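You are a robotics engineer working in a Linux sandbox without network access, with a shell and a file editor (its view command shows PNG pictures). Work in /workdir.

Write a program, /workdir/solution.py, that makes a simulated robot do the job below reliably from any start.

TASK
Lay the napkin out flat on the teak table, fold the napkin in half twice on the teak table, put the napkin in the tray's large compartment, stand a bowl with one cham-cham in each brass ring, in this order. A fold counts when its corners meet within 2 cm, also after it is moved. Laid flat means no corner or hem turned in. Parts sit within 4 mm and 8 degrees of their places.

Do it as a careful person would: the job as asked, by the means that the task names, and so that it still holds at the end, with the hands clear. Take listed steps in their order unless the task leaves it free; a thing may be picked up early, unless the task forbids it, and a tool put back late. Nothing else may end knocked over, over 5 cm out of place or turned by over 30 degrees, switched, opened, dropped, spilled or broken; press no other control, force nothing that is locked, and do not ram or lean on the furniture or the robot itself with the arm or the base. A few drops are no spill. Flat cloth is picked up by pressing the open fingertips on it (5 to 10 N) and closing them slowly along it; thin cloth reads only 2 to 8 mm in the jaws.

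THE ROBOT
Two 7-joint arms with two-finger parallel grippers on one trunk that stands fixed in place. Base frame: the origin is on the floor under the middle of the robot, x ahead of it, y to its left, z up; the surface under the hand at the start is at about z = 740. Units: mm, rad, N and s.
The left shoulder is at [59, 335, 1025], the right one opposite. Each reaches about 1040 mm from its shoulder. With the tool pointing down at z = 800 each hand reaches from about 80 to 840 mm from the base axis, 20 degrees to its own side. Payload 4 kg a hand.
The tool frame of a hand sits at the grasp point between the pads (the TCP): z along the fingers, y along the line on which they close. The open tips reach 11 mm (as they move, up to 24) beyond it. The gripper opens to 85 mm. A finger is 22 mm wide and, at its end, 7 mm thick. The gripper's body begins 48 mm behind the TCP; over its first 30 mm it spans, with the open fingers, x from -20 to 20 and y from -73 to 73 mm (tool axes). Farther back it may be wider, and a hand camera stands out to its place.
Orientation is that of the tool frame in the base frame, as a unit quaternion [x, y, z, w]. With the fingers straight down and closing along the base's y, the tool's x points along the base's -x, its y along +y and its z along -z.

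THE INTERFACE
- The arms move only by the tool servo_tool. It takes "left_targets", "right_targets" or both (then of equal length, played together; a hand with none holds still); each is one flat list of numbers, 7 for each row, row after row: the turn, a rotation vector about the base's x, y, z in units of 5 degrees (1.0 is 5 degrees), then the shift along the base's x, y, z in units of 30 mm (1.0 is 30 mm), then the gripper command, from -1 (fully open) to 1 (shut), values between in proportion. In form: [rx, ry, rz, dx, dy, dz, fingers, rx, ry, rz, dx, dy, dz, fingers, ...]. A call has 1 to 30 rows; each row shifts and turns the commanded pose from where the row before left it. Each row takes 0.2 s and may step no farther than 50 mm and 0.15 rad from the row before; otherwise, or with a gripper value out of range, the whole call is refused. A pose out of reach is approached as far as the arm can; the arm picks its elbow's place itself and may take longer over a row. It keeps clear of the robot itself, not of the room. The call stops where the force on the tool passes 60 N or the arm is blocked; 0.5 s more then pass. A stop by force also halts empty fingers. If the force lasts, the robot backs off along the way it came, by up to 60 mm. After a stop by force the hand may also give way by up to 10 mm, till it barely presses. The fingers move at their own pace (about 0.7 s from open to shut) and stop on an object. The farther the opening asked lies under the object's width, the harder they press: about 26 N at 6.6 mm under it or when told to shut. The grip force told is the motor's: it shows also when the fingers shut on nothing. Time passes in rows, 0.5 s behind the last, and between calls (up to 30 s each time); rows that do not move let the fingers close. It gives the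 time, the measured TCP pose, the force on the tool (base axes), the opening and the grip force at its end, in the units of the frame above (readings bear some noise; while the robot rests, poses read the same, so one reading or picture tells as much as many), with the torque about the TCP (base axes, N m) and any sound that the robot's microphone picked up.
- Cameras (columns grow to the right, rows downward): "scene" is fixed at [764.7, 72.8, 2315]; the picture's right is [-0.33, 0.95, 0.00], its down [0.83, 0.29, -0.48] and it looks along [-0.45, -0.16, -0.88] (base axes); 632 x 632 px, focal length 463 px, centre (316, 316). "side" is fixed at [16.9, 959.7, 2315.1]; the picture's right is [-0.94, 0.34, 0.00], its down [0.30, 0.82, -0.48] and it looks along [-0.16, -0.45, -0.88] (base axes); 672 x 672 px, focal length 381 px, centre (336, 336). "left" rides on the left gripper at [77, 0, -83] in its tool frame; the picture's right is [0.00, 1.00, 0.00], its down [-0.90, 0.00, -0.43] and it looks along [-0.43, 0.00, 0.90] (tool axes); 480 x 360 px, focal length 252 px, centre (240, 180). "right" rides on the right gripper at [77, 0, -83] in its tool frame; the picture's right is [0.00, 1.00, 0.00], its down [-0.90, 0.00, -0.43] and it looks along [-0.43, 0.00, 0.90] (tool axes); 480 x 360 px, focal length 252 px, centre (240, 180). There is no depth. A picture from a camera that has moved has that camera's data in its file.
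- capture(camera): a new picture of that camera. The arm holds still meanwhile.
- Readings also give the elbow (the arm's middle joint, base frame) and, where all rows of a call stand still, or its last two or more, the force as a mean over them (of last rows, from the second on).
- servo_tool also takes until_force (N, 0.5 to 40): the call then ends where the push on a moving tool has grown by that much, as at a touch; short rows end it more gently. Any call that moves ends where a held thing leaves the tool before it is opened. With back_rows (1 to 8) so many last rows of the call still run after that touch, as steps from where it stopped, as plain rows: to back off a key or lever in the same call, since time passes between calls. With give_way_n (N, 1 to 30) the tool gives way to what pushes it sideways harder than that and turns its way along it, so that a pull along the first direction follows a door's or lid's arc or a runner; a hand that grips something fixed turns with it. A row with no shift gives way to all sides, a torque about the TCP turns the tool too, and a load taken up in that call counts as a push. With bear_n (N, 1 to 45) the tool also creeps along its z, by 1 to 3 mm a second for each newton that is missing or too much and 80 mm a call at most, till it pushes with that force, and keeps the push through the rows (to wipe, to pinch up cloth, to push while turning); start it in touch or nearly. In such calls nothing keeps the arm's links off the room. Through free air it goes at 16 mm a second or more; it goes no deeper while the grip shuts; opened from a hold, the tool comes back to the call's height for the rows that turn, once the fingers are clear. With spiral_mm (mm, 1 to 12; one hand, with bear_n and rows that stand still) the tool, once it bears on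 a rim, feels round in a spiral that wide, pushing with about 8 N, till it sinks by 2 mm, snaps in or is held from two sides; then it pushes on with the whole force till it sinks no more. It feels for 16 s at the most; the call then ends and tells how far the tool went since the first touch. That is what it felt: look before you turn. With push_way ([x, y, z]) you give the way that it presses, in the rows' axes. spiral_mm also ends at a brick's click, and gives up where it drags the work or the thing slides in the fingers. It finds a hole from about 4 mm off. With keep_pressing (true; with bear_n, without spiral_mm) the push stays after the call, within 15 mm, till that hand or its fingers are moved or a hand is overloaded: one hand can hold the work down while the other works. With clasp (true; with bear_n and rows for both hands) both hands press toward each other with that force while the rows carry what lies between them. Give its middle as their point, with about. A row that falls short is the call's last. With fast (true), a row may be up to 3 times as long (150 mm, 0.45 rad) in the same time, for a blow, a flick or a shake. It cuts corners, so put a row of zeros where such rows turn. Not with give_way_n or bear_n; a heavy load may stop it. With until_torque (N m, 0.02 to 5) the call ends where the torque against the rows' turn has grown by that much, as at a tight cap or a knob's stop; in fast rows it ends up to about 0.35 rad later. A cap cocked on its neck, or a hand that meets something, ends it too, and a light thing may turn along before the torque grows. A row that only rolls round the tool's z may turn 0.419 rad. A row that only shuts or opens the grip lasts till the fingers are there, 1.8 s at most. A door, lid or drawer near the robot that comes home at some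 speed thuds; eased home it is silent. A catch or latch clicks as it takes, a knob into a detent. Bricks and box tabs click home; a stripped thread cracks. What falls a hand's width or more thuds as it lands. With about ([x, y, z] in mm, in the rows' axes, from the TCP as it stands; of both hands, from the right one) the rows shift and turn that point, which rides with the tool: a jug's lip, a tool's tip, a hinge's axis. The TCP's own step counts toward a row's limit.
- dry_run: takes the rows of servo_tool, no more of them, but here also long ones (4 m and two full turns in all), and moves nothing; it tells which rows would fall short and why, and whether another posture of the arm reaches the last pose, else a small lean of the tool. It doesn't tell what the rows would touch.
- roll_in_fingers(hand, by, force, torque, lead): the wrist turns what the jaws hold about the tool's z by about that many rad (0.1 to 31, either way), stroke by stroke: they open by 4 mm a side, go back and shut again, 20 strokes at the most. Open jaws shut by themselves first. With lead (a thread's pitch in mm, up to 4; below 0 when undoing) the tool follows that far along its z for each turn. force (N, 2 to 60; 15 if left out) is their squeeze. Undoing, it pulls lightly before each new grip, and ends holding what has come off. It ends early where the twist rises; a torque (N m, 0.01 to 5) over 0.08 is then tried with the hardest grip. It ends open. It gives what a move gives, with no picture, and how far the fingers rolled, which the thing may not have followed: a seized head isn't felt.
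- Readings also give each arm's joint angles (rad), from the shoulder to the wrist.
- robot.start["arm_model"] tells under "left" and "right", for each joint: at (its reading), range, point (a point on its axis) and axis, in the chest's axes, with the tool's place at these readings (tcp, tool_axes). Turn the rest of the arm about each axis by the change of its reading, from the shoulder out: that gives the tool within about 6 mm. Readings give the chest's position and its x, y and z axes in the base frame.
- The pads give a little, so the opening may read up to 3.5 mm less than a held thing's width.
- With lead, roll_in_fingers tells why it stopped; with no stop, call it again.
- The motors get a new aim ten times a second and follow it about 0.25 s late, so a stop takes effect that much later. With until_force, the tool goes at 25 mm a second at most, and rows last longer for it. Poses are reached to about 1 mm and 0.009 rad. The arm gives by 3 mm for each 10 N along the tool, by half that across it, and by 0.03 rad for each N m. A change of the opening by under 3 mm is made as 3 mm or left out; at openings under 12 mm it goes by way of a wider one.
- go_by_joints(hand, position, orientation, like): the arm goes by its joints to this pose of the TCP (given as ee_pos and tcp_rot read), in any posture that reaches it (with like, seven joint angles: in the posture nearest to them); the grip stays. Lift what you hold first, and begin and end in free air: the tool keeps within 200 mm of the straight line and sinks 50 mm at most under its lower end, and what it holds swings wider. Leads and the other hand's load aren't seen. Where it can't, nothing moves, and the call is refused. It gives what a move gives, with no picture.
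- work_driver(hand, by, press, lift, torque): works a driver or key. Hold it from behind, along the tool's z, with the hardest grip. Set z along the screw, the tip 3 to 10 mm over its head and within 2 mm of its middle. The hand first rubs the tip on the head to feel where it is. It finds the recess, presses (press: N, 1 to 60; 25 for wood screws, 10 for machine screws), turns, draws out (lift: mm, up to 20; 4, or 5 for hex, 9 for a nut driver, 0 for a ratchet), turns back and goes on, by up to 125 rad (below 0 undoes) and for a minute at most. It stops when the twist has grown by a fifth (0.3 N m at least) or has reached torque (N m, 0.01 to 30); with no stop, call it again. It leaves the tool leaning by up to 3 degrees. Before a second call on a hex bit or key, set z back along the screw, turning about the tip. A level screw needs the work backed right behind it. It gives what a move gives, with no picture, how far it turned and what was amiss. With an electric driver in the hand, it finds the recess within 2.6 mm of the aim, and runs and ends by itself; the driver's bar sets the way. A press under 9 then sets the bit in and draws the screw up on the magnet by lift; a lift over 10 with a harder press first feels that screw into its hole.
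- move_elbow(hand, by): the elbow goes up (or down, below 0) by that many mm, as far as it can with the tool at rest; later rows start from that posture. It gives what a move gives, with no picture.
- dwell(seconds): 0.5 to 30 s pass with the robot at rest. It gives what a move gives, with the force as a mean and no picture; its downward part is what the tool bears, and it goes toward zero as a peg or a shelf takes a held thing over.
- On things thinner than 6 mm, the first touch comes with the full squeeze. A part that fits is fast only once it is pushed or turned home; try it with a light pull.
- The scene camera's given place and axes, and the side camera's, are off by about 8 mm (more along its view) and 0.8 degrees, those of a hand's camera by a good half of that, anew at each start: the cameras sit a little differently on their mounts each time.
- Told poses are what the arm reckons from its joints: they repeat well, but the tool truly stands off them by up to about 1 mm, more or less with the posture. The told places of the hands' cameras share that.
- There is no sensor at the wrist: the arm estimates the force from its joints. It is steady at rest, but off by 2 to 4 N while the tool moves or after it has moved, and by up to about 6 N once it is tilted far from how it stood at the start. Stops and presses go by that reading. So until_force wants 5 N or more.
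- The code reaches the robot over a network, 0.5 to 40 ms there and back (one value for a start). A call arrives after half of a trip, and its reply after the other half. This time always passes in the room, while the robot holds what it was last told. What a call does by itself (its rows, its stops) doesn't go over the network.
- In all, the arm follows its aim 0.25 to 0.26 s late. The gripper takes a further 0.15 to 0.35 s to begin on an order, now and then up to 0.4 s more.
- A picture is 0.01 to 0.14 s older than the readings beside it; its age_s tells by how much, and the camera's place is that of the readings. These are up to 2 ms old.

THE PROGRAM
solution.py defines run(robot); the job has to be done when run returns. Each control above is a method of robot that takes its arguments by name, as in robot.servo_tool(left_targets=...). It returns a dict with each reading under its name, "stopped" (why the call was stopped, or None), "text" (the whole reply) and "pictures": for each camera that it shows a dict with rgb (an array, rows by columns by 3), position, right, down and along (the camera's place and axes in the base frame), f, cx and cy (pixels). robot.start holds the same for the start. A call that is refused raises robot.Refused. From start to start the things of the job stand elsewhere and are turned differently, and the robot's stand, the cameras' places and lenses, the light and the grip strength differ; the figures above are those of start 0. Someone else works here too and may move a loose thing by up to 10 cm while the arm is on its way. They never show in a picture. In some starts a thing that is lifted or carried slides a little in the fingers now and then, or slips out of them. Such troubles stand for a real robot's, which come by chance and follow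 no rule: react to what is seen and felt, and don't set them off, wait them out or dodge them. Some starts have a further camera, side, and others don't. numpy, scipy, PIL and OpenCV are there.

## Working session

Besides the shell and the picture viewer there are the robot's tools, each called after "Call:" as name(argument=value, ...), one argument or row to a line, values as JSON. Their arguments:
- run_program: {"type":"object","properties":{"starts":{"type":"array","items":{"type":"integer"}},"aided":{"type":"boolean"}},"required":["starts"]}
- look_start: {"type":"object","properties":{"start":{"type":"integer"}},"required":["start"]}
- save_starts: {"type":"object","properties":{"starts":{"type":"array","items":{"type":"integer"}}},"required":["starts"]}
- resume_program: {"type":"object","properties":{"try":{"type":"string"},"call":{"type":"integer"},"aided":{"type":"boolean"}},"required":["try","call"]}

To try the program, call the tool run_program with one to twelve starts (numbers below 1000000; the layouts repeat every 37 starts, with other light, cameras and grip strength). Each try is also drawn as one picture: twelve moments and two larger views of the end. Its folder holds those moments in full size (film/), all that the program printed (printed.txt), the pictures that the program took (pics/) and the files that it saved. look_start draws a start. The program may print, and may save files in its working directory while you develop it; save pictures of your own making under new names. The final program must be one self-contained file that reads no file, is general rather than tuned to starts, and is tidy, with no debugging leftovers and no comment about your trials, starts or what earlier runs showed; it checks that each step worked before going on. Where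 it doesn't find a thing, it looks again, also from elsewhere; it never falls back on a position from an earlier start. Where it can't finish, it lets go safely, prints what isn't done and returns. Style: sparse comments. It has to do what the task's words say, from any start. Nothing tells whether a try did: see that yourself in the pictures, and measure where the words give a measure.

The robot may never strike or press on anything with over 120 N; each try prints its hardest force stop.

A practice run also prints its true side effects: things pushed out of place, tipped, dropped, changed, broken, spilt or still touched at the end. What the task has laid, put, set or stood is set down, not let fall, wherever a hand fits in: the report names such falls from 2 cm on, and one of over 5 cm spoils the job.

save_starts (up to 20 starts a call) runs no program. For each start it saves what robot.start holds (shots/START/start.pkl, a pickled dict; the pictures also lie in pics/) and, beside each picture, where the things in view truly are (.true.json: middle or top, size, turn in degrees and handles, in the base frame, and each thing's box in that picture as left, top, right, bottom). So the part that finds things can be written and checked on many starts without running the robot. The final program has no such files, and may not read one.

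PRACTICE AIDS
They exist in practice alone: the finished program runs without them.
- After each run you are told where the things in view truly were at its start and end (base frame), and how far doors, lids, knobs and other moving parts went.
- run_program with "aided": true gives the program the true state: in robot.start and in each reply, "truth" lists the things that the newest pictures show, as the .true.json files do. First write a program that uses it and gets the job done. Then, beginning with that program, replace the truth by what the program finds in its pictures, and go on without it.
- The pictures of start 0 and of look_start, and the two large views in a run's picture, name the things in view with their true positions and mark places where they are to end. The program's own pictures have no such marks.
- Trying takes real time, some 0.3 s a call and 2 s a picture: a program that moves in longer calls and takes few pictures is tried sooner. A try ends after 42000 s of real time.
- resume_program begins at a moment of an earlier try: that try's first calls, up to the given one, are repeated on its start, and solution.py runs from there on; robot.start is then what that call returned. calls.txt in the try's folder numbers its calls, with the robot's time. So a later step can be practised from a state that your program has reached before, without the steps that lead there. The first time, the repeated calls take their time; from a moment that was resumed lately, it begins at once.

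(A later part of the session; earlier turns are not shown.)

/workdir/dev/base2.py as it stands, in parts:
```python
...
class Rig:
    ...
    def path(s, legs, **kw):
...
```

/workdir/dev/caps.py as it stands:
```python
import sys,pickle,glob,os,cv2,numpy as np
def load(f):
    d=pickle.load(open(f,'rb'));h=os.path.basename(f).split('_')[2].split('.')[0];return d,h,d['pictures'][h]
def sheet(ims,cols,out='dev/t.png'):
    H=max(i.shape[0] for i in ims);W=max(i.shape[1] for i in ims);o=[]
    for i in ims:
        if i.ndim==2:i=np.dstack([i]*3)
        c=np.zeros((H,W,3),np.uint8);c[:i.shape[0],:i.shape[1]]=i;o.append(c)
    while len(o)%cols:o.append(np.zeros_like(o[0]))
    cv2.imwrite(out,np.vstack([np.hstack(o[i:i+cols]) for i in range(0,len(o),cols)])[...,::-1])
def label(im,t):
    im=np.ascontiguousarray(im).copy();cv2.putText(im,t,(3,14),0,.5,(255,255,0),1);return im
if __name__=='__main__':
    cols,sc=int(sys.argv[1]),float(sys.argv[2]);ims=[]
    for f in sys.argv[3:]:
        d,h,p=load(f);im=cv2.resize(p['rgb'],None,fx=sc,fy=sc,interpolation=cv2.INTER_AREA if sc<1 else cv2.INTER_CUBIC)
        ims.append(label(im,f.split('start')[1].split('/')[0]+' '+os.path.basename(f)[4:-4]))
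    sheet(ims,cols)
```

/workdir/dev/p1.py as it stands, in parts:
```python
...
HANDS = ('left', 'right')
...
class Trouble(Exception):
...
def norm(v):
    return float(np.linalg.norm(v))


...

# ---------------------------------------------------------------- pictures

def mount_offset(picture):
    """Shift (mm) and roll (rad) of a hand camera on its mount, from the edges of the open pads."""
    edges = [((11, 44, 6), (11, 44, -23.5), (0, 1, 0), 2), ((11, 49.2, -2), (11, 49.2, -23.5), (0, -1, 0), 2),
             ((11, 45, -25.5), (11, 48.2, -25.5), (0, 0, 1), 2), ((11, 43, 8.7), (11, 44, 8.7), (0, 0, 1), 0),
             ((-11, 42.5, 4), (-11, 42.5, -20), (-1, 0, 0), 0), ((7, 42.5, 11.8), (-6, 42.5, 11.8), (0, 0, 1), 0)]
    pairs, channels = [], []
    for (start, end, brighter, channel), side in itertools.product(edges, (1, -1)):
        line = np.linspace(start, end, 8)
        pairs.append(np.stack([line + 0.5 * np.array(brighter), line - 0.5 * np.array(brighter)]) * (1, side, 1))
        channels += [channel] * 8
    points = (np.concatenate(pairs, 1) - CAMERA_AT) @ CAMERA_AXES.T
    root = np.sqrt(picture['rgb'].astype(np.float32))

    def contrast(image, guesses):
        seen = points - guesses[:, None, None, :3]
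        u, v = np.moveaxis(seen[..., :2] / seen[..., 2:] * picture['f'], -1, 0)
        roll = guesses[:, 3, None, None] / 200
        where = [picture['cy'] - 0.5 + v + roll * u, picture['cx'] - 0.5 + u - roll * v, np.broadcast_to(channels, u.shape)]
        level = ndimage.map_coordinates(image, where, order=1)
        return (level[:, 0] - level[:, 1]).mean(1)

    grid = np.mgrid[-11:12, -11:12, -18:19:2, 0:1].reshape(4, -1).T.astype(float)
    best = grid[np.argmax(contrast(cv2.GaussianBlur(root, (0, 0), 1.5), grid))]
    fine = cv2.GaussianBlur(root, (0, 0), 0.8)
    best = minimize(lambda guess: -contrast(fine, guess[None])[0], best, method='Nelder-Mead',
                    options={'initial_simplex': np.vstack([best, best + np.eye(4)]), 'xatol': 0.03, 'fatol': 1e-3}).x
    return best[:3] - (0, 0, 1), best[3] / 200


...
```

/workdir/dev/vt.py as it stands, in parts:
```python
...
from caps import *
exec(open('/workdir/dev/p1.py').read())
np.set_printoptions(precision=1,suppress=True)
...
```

View /workdir/dev/t.png

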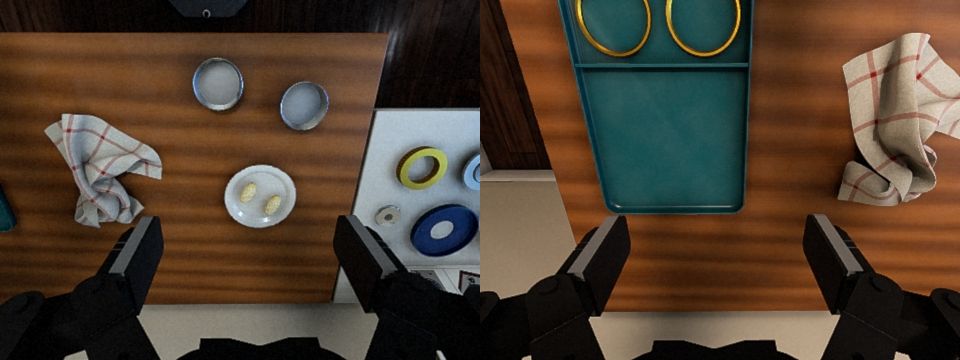

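```bash
cd /workdir; python3 - <<'E'
s=open('dev/p1.py').read()
s=s.replace("""        return (level[:, 0] - level[:, 1]).mean(1)
""","""        return np.tanh((level[:, 0] - level[:, 1]) / enough).mean(1)
""").replace("def contrast(image, guesses):","def contrast(image, guesses, enough):")
s=s.replace("""    best = grid[np.argmax(contrast(cv2.GaussianBlur(root, (0, 0), 1.5), grid))]
""","""    likely = -0.004 * ((grid[:, :3] / (3, 3, 6)) ** 2).sum(1)
    best = grid[np.argmax(contrast(cv2.GaussianBlur(root, (0, 0), 1.5), grid, 0.5) + likely)]
""").replace("-contrast(fine, guess[None])[0]","-contrast(fine, guess[None], 20)[0]").replace("'fatol': 1e-3","'fatol': 5e-5")
open('dev/p1n.py','w').write(s)
E
cat > dev/t13.py <<'E'
import sys,glob,json
sys.path.insert(0,'dev')
from vt import *
old=mount_offset
src=open('dev/p1n.py').read().replace("    best = grid[np.argmax(contrast(cv2.GaussianBlur(root, (0, 0), 1.5), grid, 0.5) + likely)]","    S = contrast(cv2.GaussianBlur(root, (0, 0), 1.5), grid, 0.5) + likely; best = grid[np.argmax(S)]; M.append((S.max(), S.max() - S[np.linalg.norm((grid - best)[:, :3] / (1, 1, 2), axis=1) > 4.5].max()))")
G={'M':[]};exec(src,G)
def start_pic(r,h):
    j=json.load(open(f'{r}/pics/000_{h}.json'));j['rgb']=cv2.imread(f'{r}/pics/000_{h}.png')[...,::-1];return j
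P=[(r,h,start_pic(r,h)) for r in sorted(glob.glob('runs/02[01]_*')+glob.glob('runs/019_*')) for h in HANDS]
P+=[(f,h,pickle.load(open(f,'rb'))['pictures'][h]) for f in glob.glob('shots/*/start.pkl') for h in HANDS]
O=[]
for r,h,p in P:
    a,b=old(p),G['mount_offset'](p);O.append(b[0])
    if norm(a[0]-b[0])>.7 or G['M'][-1][1]<.1: print(r,h,a[0],b[0],np.round(G['M'][-1],2).tolist())
M=np.array(G['M']);print(len(P),np.percentile(M,[0,5,50],axis=0).round(2).tolist(),np.std(O,0),np.abs(O).max(0))
E
python3 dev/t13.py
```

```text
runs/021_start43 right [  1.  -10.1  17. ] [ 1.8  4.4 -3.8] [0.86, 0.45]
160 [[0.77, 0.3], [0.81, 0.33], [0.96, 0.44]] [2.7 2.6 5.2] [ 6.3  6.9 12.4]
```

```bash
cd /workdir && ls dev && wc -l dev/p*.py dev/tail.py && cat dev/mk.sh
```

```text
ba.pkl
ba.py
base0.py
base1.py
base2.py
caps.py
cl.py
e1.py
e10.py
e11.py
e2.py
e3.py
e4.py
e5.py
e6.py
e7.py
e8.py
e9.py
emb.py
fc.py
keys0.py
m0.png
m20.png
mk.sh
mont.py
n.png
off
p1.py
p1n.py
p2.py
p3.py
p4.py
p4_020.py
rv.py
s1.py
states.py
t.png
t1.png
t1.py
t10.py
t11.py
t12.py
t13.py
t2.py
t3.py
t4.py
t5.py
t6.py
t7.py
t8.py
t9.py
tail.py
tile.py
vt.py
x1.py
x2.py
x3.py
x4.py
x5.py
  358 dev/p1.py
  359 dev/p1n.py
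  169 dev/p2.py
  335 dev/p3.py
  310 dev/p4.py
  293 dev/p4_020.py
   67 dev/tail.py
 1891 total
#!/bin/bash
cd /workdir; cat dev/p1.py dev/p2.py dev/p3.py dev/p4.py dev/tail.py "$@" > solution.py; python3 -m py_compile solution.py && wc -l solution.py
```

```bash
cd /workdir && cp dev/p1n.py dev/p1.py && sed -n 1,420p dev/p1.py
```

```text
"""Lay out and fold the napkin, put it in the tray, and serve two bowls of cham-cham."""
import contextlib
import itertools

import cv2
import numpy as np
from scipy import ndimage
from scipy.optimize import minimize
from scipy.spatial.transform import Rotation

TABLE, TABLE_SIZE = 740.0, np.array([580.0, 955.0])
NAPKIN, FIRST_STRIPE = 310.0, 31.0
TRAY_FLOOR, TRAY_RIM, TRAY_SIZE = TABLE + 4, TABLE + 18, (310.0, 210.0)
RING_TOP, RING_INNER, RING_OUTER = TABLE + 8, 36.0, 41.0
BOWL_RADIUS, BOWL_HEIGHT = 37.5, 28.0
PLATE_RADIUS, PLATE_RIM, PLATE_FLOOR = 70.0, TABLE + 16, TABLE + 5
SWEET_LENGTH, SWEET_WIDTH, SWEET_HEIGHT = 46.0, 24.0, 20.0

HANDS = ('left', 'right')
SIDE = {'left': 1, 'right': -1}
OTHER = {'left': 'right', 'right': 'left'}
SHOULDER = {hand: np.array([59.0, 335.0 * side, 1025.0]) for hand, side in SIDE.items()}
CAMERA_AT = np.array([77.0, 0.0, -83.0])
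CAMERA_AXES = np.array([[0, 1, 0], [-0.9027, 0, -0.4302], [-0.4302, 0, 0.9027]])
UPPER_ARM, FOREARM, WRIST = 420.8, 314.4, 309.5
DOWN = Rotation.from_quat([0, 1, 0, 0])
OPEN = 85.0
CLEAR, CARRY = TABLE + 100, 38.0
CLOTH, LANE = TABLE + 1.4, 355.0
PINCH, PRESS, DIP, PULL = 46.0, 7.5, 1.5, 5
PULL_TURN, PULL_OUT, LAY_DRAG = 0.5, 20, 55
FOLD_DRAG, FIRST_BIAS, SECOND_BIAS, SECOND_IN, SECOND_TURN = 45, 0, 0, 42, 0
STOW_WAY, STOW_IN, STOW_AT = 'along', 8, 77


class Trouble(Exception):
    """A step did not work out."""


def norm(v):
    return float(np.linalg.norm(v))


def unit(v):
    return np.asarray(v, float) / (norm(v) + 1e-9)


def heading(v):
    return float(np.degrees(np.arctan2(v[1], v[0])))


def way(degrees):
    return np.array([np.cos(np.radians(degrees)), np.sin(np.radians(degrees))])


def wrapped(degrees):
    return (degrees + 180) % 360 - 180


def left_of(v):
    return np.array([-v[1], v[0]])


# ---------------------------------------------------------------- pictures

def mount_offset(picture):
    """Shift (mm) and roll (rad) of a hand camera on its mount, from the edges of the open pads."""
    edges = [((11, 44, 6), (11, 44, -23.5), (0, 1, 0), 2), ((11, 49.2, -2), (11, 49.2, -23.5), (0, -1, 0), 2),
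             ((11, 45, -25.5), (11, 48.2, -25.5), (0, 0, 1), 2), ((11, 43, 8.7), (11, 44, 8.7), (0, 0, 1), 0),
             ((-11, 42.5, 4), (-11, 42.5, -20), (-1, 0, 0), 0), ((7, 42.5, 11.8), (-6, 42.5, 11.8), (0, 0, 1), 0)]
    pairs, channels = [], []
    for (start, end, brighter, channel), side in itertools.product(edges, (1, -1)):
        line = np.linspace(start, end, 8)
        pairs.append(np.stack([line + 0.5 * np.array(brighter), line - 0.5 * np.array(brighter)]) * (1, side, 1))
        channels += [channel] * 8
    points = (np.concatenate(pairs, 1) - CAMERA_AT) @ CAMERA_AXES.T
    root = np.sqrt(picture['rgb'].astype(np.float32))

    def contrast(image, guesses, enough):
        seen = points - guesses[:, None, None, :3]
        u, v = np.moveaxis(seen[..., :2] / seen[..., 2:] * picture['f'], -1, 0)
        roll = guesses[:, 3, None, None] / 200
        where = [picture['cy'] - 0.5 + v + roll * u, picture['cx'] - 0.5 + u - roll * v, np.broadcast_to(channels, u.shape)]
        level = ndimage.map_coordinates(image, where, order=1)
        return np.tanh((level[:, 0] - level[:, 1]) / enough).mean(1)

    grid = np.mgrid[-11:12, -11:12, -18:19:2, 0:1].reshape(4, -1).T.astype(float)
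    likely = -0.004 * ((grid[:, :3] / (3, 3, 6)) ** 2).sum(1)
    best = grid[np.argmax(contrast(cv2.GaussianBlur(root, (0, 0), 1.5), grid, 0.5) + likely)]
    fine = cv2.GaussianBlur(root, (0, 0), 0.8)
    best = minimize(lambda guess: -contrast(fine, guess[None], 20)[0], best, method='Nelder-Mead',
                    options={'initial_simplex': np.vstack([best, best + np.eye(4)]), 'xatol': 0.03, 'fatol': 5e-5}).x
    return best[:3] - (0, 0, 1), best[3] / 200


class Shot:
    """A picture from a hand camera, with the mount's offset taken out."""

    def __init__(self, picture, offset, past_fingers=False):
        axes = np.array([picture['right'], picture['down'], picture['along']], float)
        self.rgb = picture['rgb'].astype(np.float32)
        self.centre = np.array(picture['position']) + offset[0] @ axes
        self.axes = Rotation.from_rotvec([0, 0, offset[1]]).as_matrix() @ axes
        self.f, self.cx, self.cy = picture['f'], picture['cx'], picture['cy']
        self.past_fingers = past_fingers

    def sample(self, points):
        """The colours at these points, and which of them are in view and clear of the open fingers."""
        seen = (points - self.centre) @ self.axes.T
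        u, v = np.moveaxis(seen[..., :2] / np.maximum(seen[..., 2:], 1) * self.f, -1, 0)
        inside = (abs(u) < self.cx - 2) & (abs(v) < self.cy - 2)
        clear = (v < 25 + 0.5 * np.maximum(abs(u) - 135, 0)) | ((abs(u) < 64) & (v < 130)) | self.past_fingers
        colours = cv2.remap(self.rgb, (u + self.cx - 0.5).astype(np.float32), (v + self.cy - 0.5).astype(np.float32),
                            cv2.INTER_CUBIC)
        return np.maximum(colours, 0), inside & clear


class Plan:
    """The level z seen from straight above, put together from shots. Rows run along x, columns along y."""

    def __init__(self, shots, z, centre, half, scale):
        size = np.broadcast_to(2 * np.asarray(half) / scale, 2).astype(int)
        self.shots, self.scale, self.origin = shots, scale, np.asarray(centre[:2], float) - half
        self.xy = self.origin + scale * np.moveaxis(np.mgrid[:size[0], :size[1]], 0, -1)
        points = np.dstack([self.xy, np.full(size, z)])
        self.rgb, best = np.zeros((*size, 3), np.float32), np.zeros(size)
        for shot in shots:
            colours, clear = shot.sample(points)
            shared = clear & (best > 0)
            if shared.sum() > 500:
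                colours *= np.median((self.rgb[shared] + 4) / (colours[shared] + 4), 0)
            steepness = clear * (shot.centre[2] - z) / np.linalg.norm(points - shot.centre, axis=-1)
            self.rgb[steepness > best] = colours[steepness > best]
            best = np.maximum(best, steepness)
        self.seen = best > 0
        level = np.log(self.blur(self.rgb, 1.0) + 4)
        self.red, self.yellow, self.light = level[..., 0] - level[..., 1], level[..., 1] - level[..., 2], level[..., 1]
        self.woody = np.minimum(self.red, self.yellow)
        self.teal = self.seen & (self.red < -0.3)
        self.brass = self.seen * np.clip((self.yellow - np.maximum(self.red, 0) - 0.1) / 0.3, 0, 1)

    def blur(self, image, mm):
        return cv2.GaussianBlur(image.astype(np.float32), (0, 0), mm / self.scale)

    def disc(self, mm):
        width = 2 * max(1, round(mm / self.scale)) + 1
        return cv2.getStructuringElement(cv2.MORPH_ELLIPSE, (width, width))

    def shape(self, mask, operation, mm):
        return cv2.morphologyEx(mask.astype(np.uint8), operation, self.disc(mm)) > 0

    def within(self, centre, radius):
        return np.linalg.norm(self.xy - centre, axis=-1) < radius

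    def at(self, image, points):
        index = (np.asarray(points) - self.origin) / self.scale
        return ndimage.map_coordinates(image.astype(np.float32), np.moveaxis(index, -1, 0), order=1)

    def peaks(self, score, least, apart):
        found, score = [], score.copy()
        while score.max() > least:
            index = np.unravel_index(np.argmax(score), score.shape)
            found.append(self.xy[index])
            score[self.within(self.xy[index], apart)] = least
        return found

    def ovals(self, length, width, headings=(0,), fill=None):
        """For each heading and centre, how well an oval with these half axes runs along edges and encloses the fill."""
        root = self.blur(np.sqrt(self.rgb), max(0.8, 0.7 * self.scale))
        gx, gy = (np.gradient(root, axis=axis) for axis in (0, 1))
        gain = self.shape(self.seen, cv2.MORPH_ERODE, 3 * self.scale) / ((gx ** 2 + gy ** 2).sum(-1) + 0.25)
        edges = ((gx + 1j * gy) ** 2).sum(-1) * gain
        reach = int(length / self.scale) + 6
        grid = self.scale * np.moveaxis(np.mgrid[-reach:reach + 1, -reach:reach + 1], 0, -1)
        scores = []
        for along in map(way, headings):
            level = np.linalg.norm(grid @ np.array([along / length, left_of(along) / width]).T, axis=-1)
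            normal = np.gradient(level, axis=0) + 1j * np.gradient(level, axis=1) + 1e-9
            outside = (level - 1) / abs(normal)
            band = np.exp(-0.5 * outside ** 2)
            turn = band * (normal / abs(normal)) ** 2 / band.sum()
            scores.append(correlate(edges.real, turn.real) + correlate(edges.imag, turn.imag))
            if fill is not None:
                inner, outer = outside < 0, (outside > 0) & (outside < 5)
                scores[-1] += correlate(fill, inner / inner.sum() - outer / outer.sum())
        return np.array(scores)

    def share(self, mask, radius):
        """For each centre, the share of a disc that the mask covers."""
        return correlate(mask & self.seen, self.disc(radius) / self.disc(radius).sum())


def correlate(image, kernel):
    return cv2.filter2D(image.astype(np.float32), -1, kernel, borderType=cv2.BORDER_CONSTANT)


def largest(mask, weight=None):
    labels, count = ndimage.label(mask)
    if not count:
        return mask
    return labels == 1 + np.argmax(ndimage.sum(mask if weight is None else weight, labels, range(1, count + 1)))


def find_table(plan):
    """Lower and upper corner of the teak top: the box of its size that holds the most light wood."""
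    wood = plan.seen & (plan.woody > 0.2)
    if wood.sum() * plan.scale ** 2 < 40000:
        return None
    wood &= plan.light > np.percentile(plan.light[wood], 70) - 0.65
    wood &= plan.woody > 0.5 * np.median(plan.woody[wood])
    score = ndimage.uniform_filter(wood - 0.3 * plan.seen, np.round(TABLE_SIZE / plan.scale).astype(int), mode='constant')
    return plan.xy[score > score.max() - 0.001].mean(0) + np.outer((-0.5, 0.5), TABLE_SIZE)


def find_tray(plan, allowed):
    """Lower and upper corner of the tray's rim. Its floor may be white with glare, so the walls have to do."""
    walls = plan.shape(plan.seen & allowed & (plan.red < -0.25), cv2.MORPH_OPEN, 1.5)
    tray = walls & largest(plan.shape(walls, cv2.MORPH_DILATE, 9))
    if not tray.any() or abs(np.ptp(plan.xy[tray], axis=0) - TRAY_SIZE).max() > 18:
        return None
    return np.array([plan.xy[tray].min(0), plan.xy[tray].max(0)])


def find_rings(plan):
    reach = int((RING_OUTER + 6) / plan.scale)
    radius = plan.scale * np.hypot(*np.mgrid[-reach:reach + 1, -reach:reach + 1])
    ring = (radius > RING_INNER) & (radius < RING_OUTER)
    around = (abs(radius - RING_INNER + 3) < 2) | (abs(radius - RING_OUTER - 3) < 2)
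    score = correlate(plan.blur(plan.brass, 0.8), ring / ring.sum() - around / around.sum())
    return plan.peaks(score, 0.25, 2 * RING_OUTER)


def find_dishes(plan, radius, allowed=True):
    """Centres of round grey or white dishes, the clearest first. An empty ring in glare is none."""
    grey = plan.share((plan.red < 0.3) & ~plan.teal & (plan.light > 3), radius - 4)
    around = plan.share(plan.brass > 0.5, 45) - 0.44 * plan.share(plan.brass > 0.5, 30)
    wood = plan.share(plan.red > 0.3, radius + 25)
    return [centre for centre in plan.peaks(plan.ovals(radius, radius)[0] * (grey > 0.4) * allowed, 0.4, 1.7 * radius)
            if plan.at(grey, [centre]) > 0.6 and plan.at((around < 0.1) | (wood > 0.3), [centre])]


def find_sweets(plan, allowed=True):
    """Centre and heading of each cham-cham, the clearest first."""
    headings = np.arange(0, 180, 6)
    cream = np.clip((plan.yellow - plan.red) / 0.2, 0, 1.2) * (plan.red < 0.36) * ~plan.teal
    scores = plan.ovals(SWEET_LENGTH / 2, SWEET_WIDTH / 2, headings, cream)
    best = scores.max(0) * (plan.share(cream > 0.4, 8) > 0.7) * allowed
    return [(centre, headings[np.argmax([plan.at(score, [centre])[0] for score in scores])])
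            for centre in plan.peaks(best, 0.85, SWEET_WIDTH - 2)]


class Corner:
    """A tip of the napkin's outline: its place, the ways its two edges leave it, and how like a true corner it is."""

    def __init__(self, index, place, ahead, back):
        self.index, self.place, self.ahead, self.back = index, place, ahead, back
        self.inward = unit(left_of(ahead) - left_of(back))
        self.angle = float(np.degrees(np.arccos(np.clip(ahead @ back, -1, 1))))
        self.square = self.pattern = 0.0

    @property
    def clean(self):
        return self.square > 0.78 and self.pattern > 0.62


class Cloth:
    """The napkin as it lies in a plan."""

    def __init__(self, plan, allowed):
        self.plan = plan
        pale = plan.seen & allowed & (plan.red > -0.2) & (plan.light > 2.6)
        pink = plan.red - plan.yellow
        stripes = pale & (pink > 0.05) & (plan.woody < 0.35)
        pink = np.maximum(pink - plan.blur(pink, 9), 0)
        stripes &= pink > 0.13
        core = largest(plan.shape(pale & (plan.woody < 0.3), cv2.MORPH_OPEN, 4), stripes)
        if (core & stripes).sum() * plan.scale ** 2 < 300:
            raise Trouble('the napkin is not in view')
        white = np.median(plan.woody[core])
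        self.mask = self.grow(plan.shape(stripes & core, cv2.MORPH_DILATE, 5) & (plan.woody < white + 0.08), ~pale, white)
        self.pink = plan.blur(np.minimum(pink, 0.14) * self.mask, 1.5)
        self.area = self.mask.sum() * plan.scale ** 2
        self.centre = plan.xy[self.mask].mean(0)
        self.whole = not (plan.shape(self.mask, cv2.MORPH_DILATE, 4) & ~np.pad(plan.seen[1:-1, 1:-1], 1)).any()
        self.outline = self.trace()
        self.corners = self.find_corners()

    def grow(self, seeds, barred, white):
        """Floods from the stripes and from plain wood, so that glare beside the cloth goes to the wood."""
        plan = self.plan
        markers = np.where(barred | plan.shape(plan.woody > white + 0.24, cv2.MORPH_ERODE, 2), 1, 2 * seeds)
        relief = np.dstack([250 * plan.woody + 60, 70 * np.log(plan.blur(plan.rgb[..., 2], 1) + 4) - 150, 0 * plan.woody])
        flooded = cv2.watershed(np.clip(relief, 0, 255).astype(np.uint8), markers.astype(np.int32))
        mask = plan.blur(np.select([flooded == 2, flooded < 0], [1, 0.5]), 1.2) > 0.5
        return ndimage.binary_fill_holes(largest(plan.shape(mask, cv2.MORPH_OPEN, 2), seeds))

    def trace(self):
        """The outline, counterclockwise, a point for each millimetre."""
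        contour = max(cv2.findContours(self.mask.astype(np.uint8), cv2.RETR_EXTERNAL, cv2.CHAIN_APPROX_NONE)[0], key=len)
        points = self.plan.origin + self.plan.scale * contour[:, 0, ::-1]
        if cv2.contourArea(points.astype(np.float32), oriented=True) < 0:
            points = points[::-1]
        points = ndimage.gaussian_filter1d(points, 1.0, axis=0, mode='wrap')
        run = np.r_[0, np.cumsum(np.linalg.norm(np.diff(points, axis=0), axis=1))]
        return np.column_stack([np.interp(np.arange(0, run[-1]), run, column) for column in points.T])

    def find_corners(self):
        outline = self.outline
        ahead, back = np.roll(outline, -14, 0) - outline, np.roll(outline, 14, 0) - outline
        inner = np.degrees(np.arctan2(back[:, 1], back[:, 0]) - np.arctan2(ahead[:, 1], ahead[:, 0])) % 360
        corners = []
        for index in np.flatnonzero((inner < 140) & (inner == ndimage.minimum_filter1d(inner, 25, mode='wrap'))):
            arms = [np.take(outline, index + sign * np.arange(5, 26), 0, mode='wrap') for sign in (1, -1)]
            ways = [unit(arm[10:].mean(0) - arm[:11].mean(0)) for arm in arms]
            normals = np.array([left_of(w) for w in ways])
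            place = np.linalg.lstsq(normals, [n @ arm.mean(0) for n, arm in zip(normals, arms)], rcond=None)[0]
            corner = Corner(index, place if norm(place - outline[index]) < 7 else outline[index], *ways)
            self.judge(corner)
            corners.append(corner)
        return corners

    def judge(self, corner):
        """Compares the outline with a right angle, and the stripes with those of a true corner."""
        sides = np.array([way(heading(corner.inward) + turn) for turn in (-45, 45)])
        grid = np.moveaxis(np.mgrid[-13:28:2, -13:28:2], 0, -1)
        cloth, quadrant = self.plan.at(self.mask, corner.place + grid @ sides), (grid > 0).all(-1)
        weight = np.exp(-np.linalg.norm(grid, axis=-1) / 15)
        corner.square = 1 - (weight * abs(cloth - quadrant)).sum() / (weight * quadrant).sum()
        sides = np.array([way(heading(corner.inward) + turn * np.clip(corner.angle, 76, 104)) for turn in (-0.5, 0.5)])
        grid = np.moveaxis(np.mgrid[4:52:2, 4:52:2], 0, -1)
        seen = (self.plan.at(self.pink, corner.place + grid @ sides) + 1e-6 * grid[..., 0]).ravel()
        corner.pattern = max(np.corrcoef(seen, np.exp(-0.5 * ((grid - stripes) / 4) ** 2).sum(-1).ravel())[0, 1]
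                             for stripes in itertools.product(FIRST_STRIPE + np.array([-4, -1, 2, 5]), repeat=2))

    def quadrangle(self):
        """The corners near right, far right, far left and near left, by lines fitted to the sides."""
        box = cv2.boxPoints(cv2.minAreaRect(self.outline.astype(np.float32)))
        if cv2.contourArea(box, oriented=True) < 0:
            box = box[::-1]
        box = np.roll(box, -np.argmax((np.roll(box, -1, 0) - box)[:, 0] / np.linalg.norm(np.roll(box, -1, 0) - box, axis=1)), 0)
        sides = np.roll(box, -1, 0) - box
        gaps = np.array([(self.outline - start) @ left_of(unit(side)) for start, side in zip(box, sides)])
        lines = []
        for k in range(4):
            points = self.outline[np.argmin(gaps, 0) == k]
            line = cv2.fitLine(points.astype(np.float32), cv2.DIST_HUBER, 0, 0.01, 0.01).ravel()
            lines.append((left_of(line[:2]), left_of(line[:2]) @ line[2:]))
        return np.array([np.linalg.lstsq([lines[k - 1][0], lines[k][0]], [lines[k - 1][1], lines[k][1]], rcond=None)[0]
                         for k in range(4)])

    def skew(self):
        corners = self.quadrangle()
        return heading(corners[1:3].sum(0) - corners[::3].sum(0))

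    def lies_flat(self):
        corners = self.quadrangle()
        sides = np.linalg.norm(np.roll(corners, -1, 0) - corners, axis=1)
        cut = max(np.linalg.norm(self.outline - corner, axis=1).min() for corner in corners)
        return self.whole and abs(sides - NAPKIN - 3).max() < 12 and cut < 9 and self.area > 0.96 * NAPKIN ** 2
```

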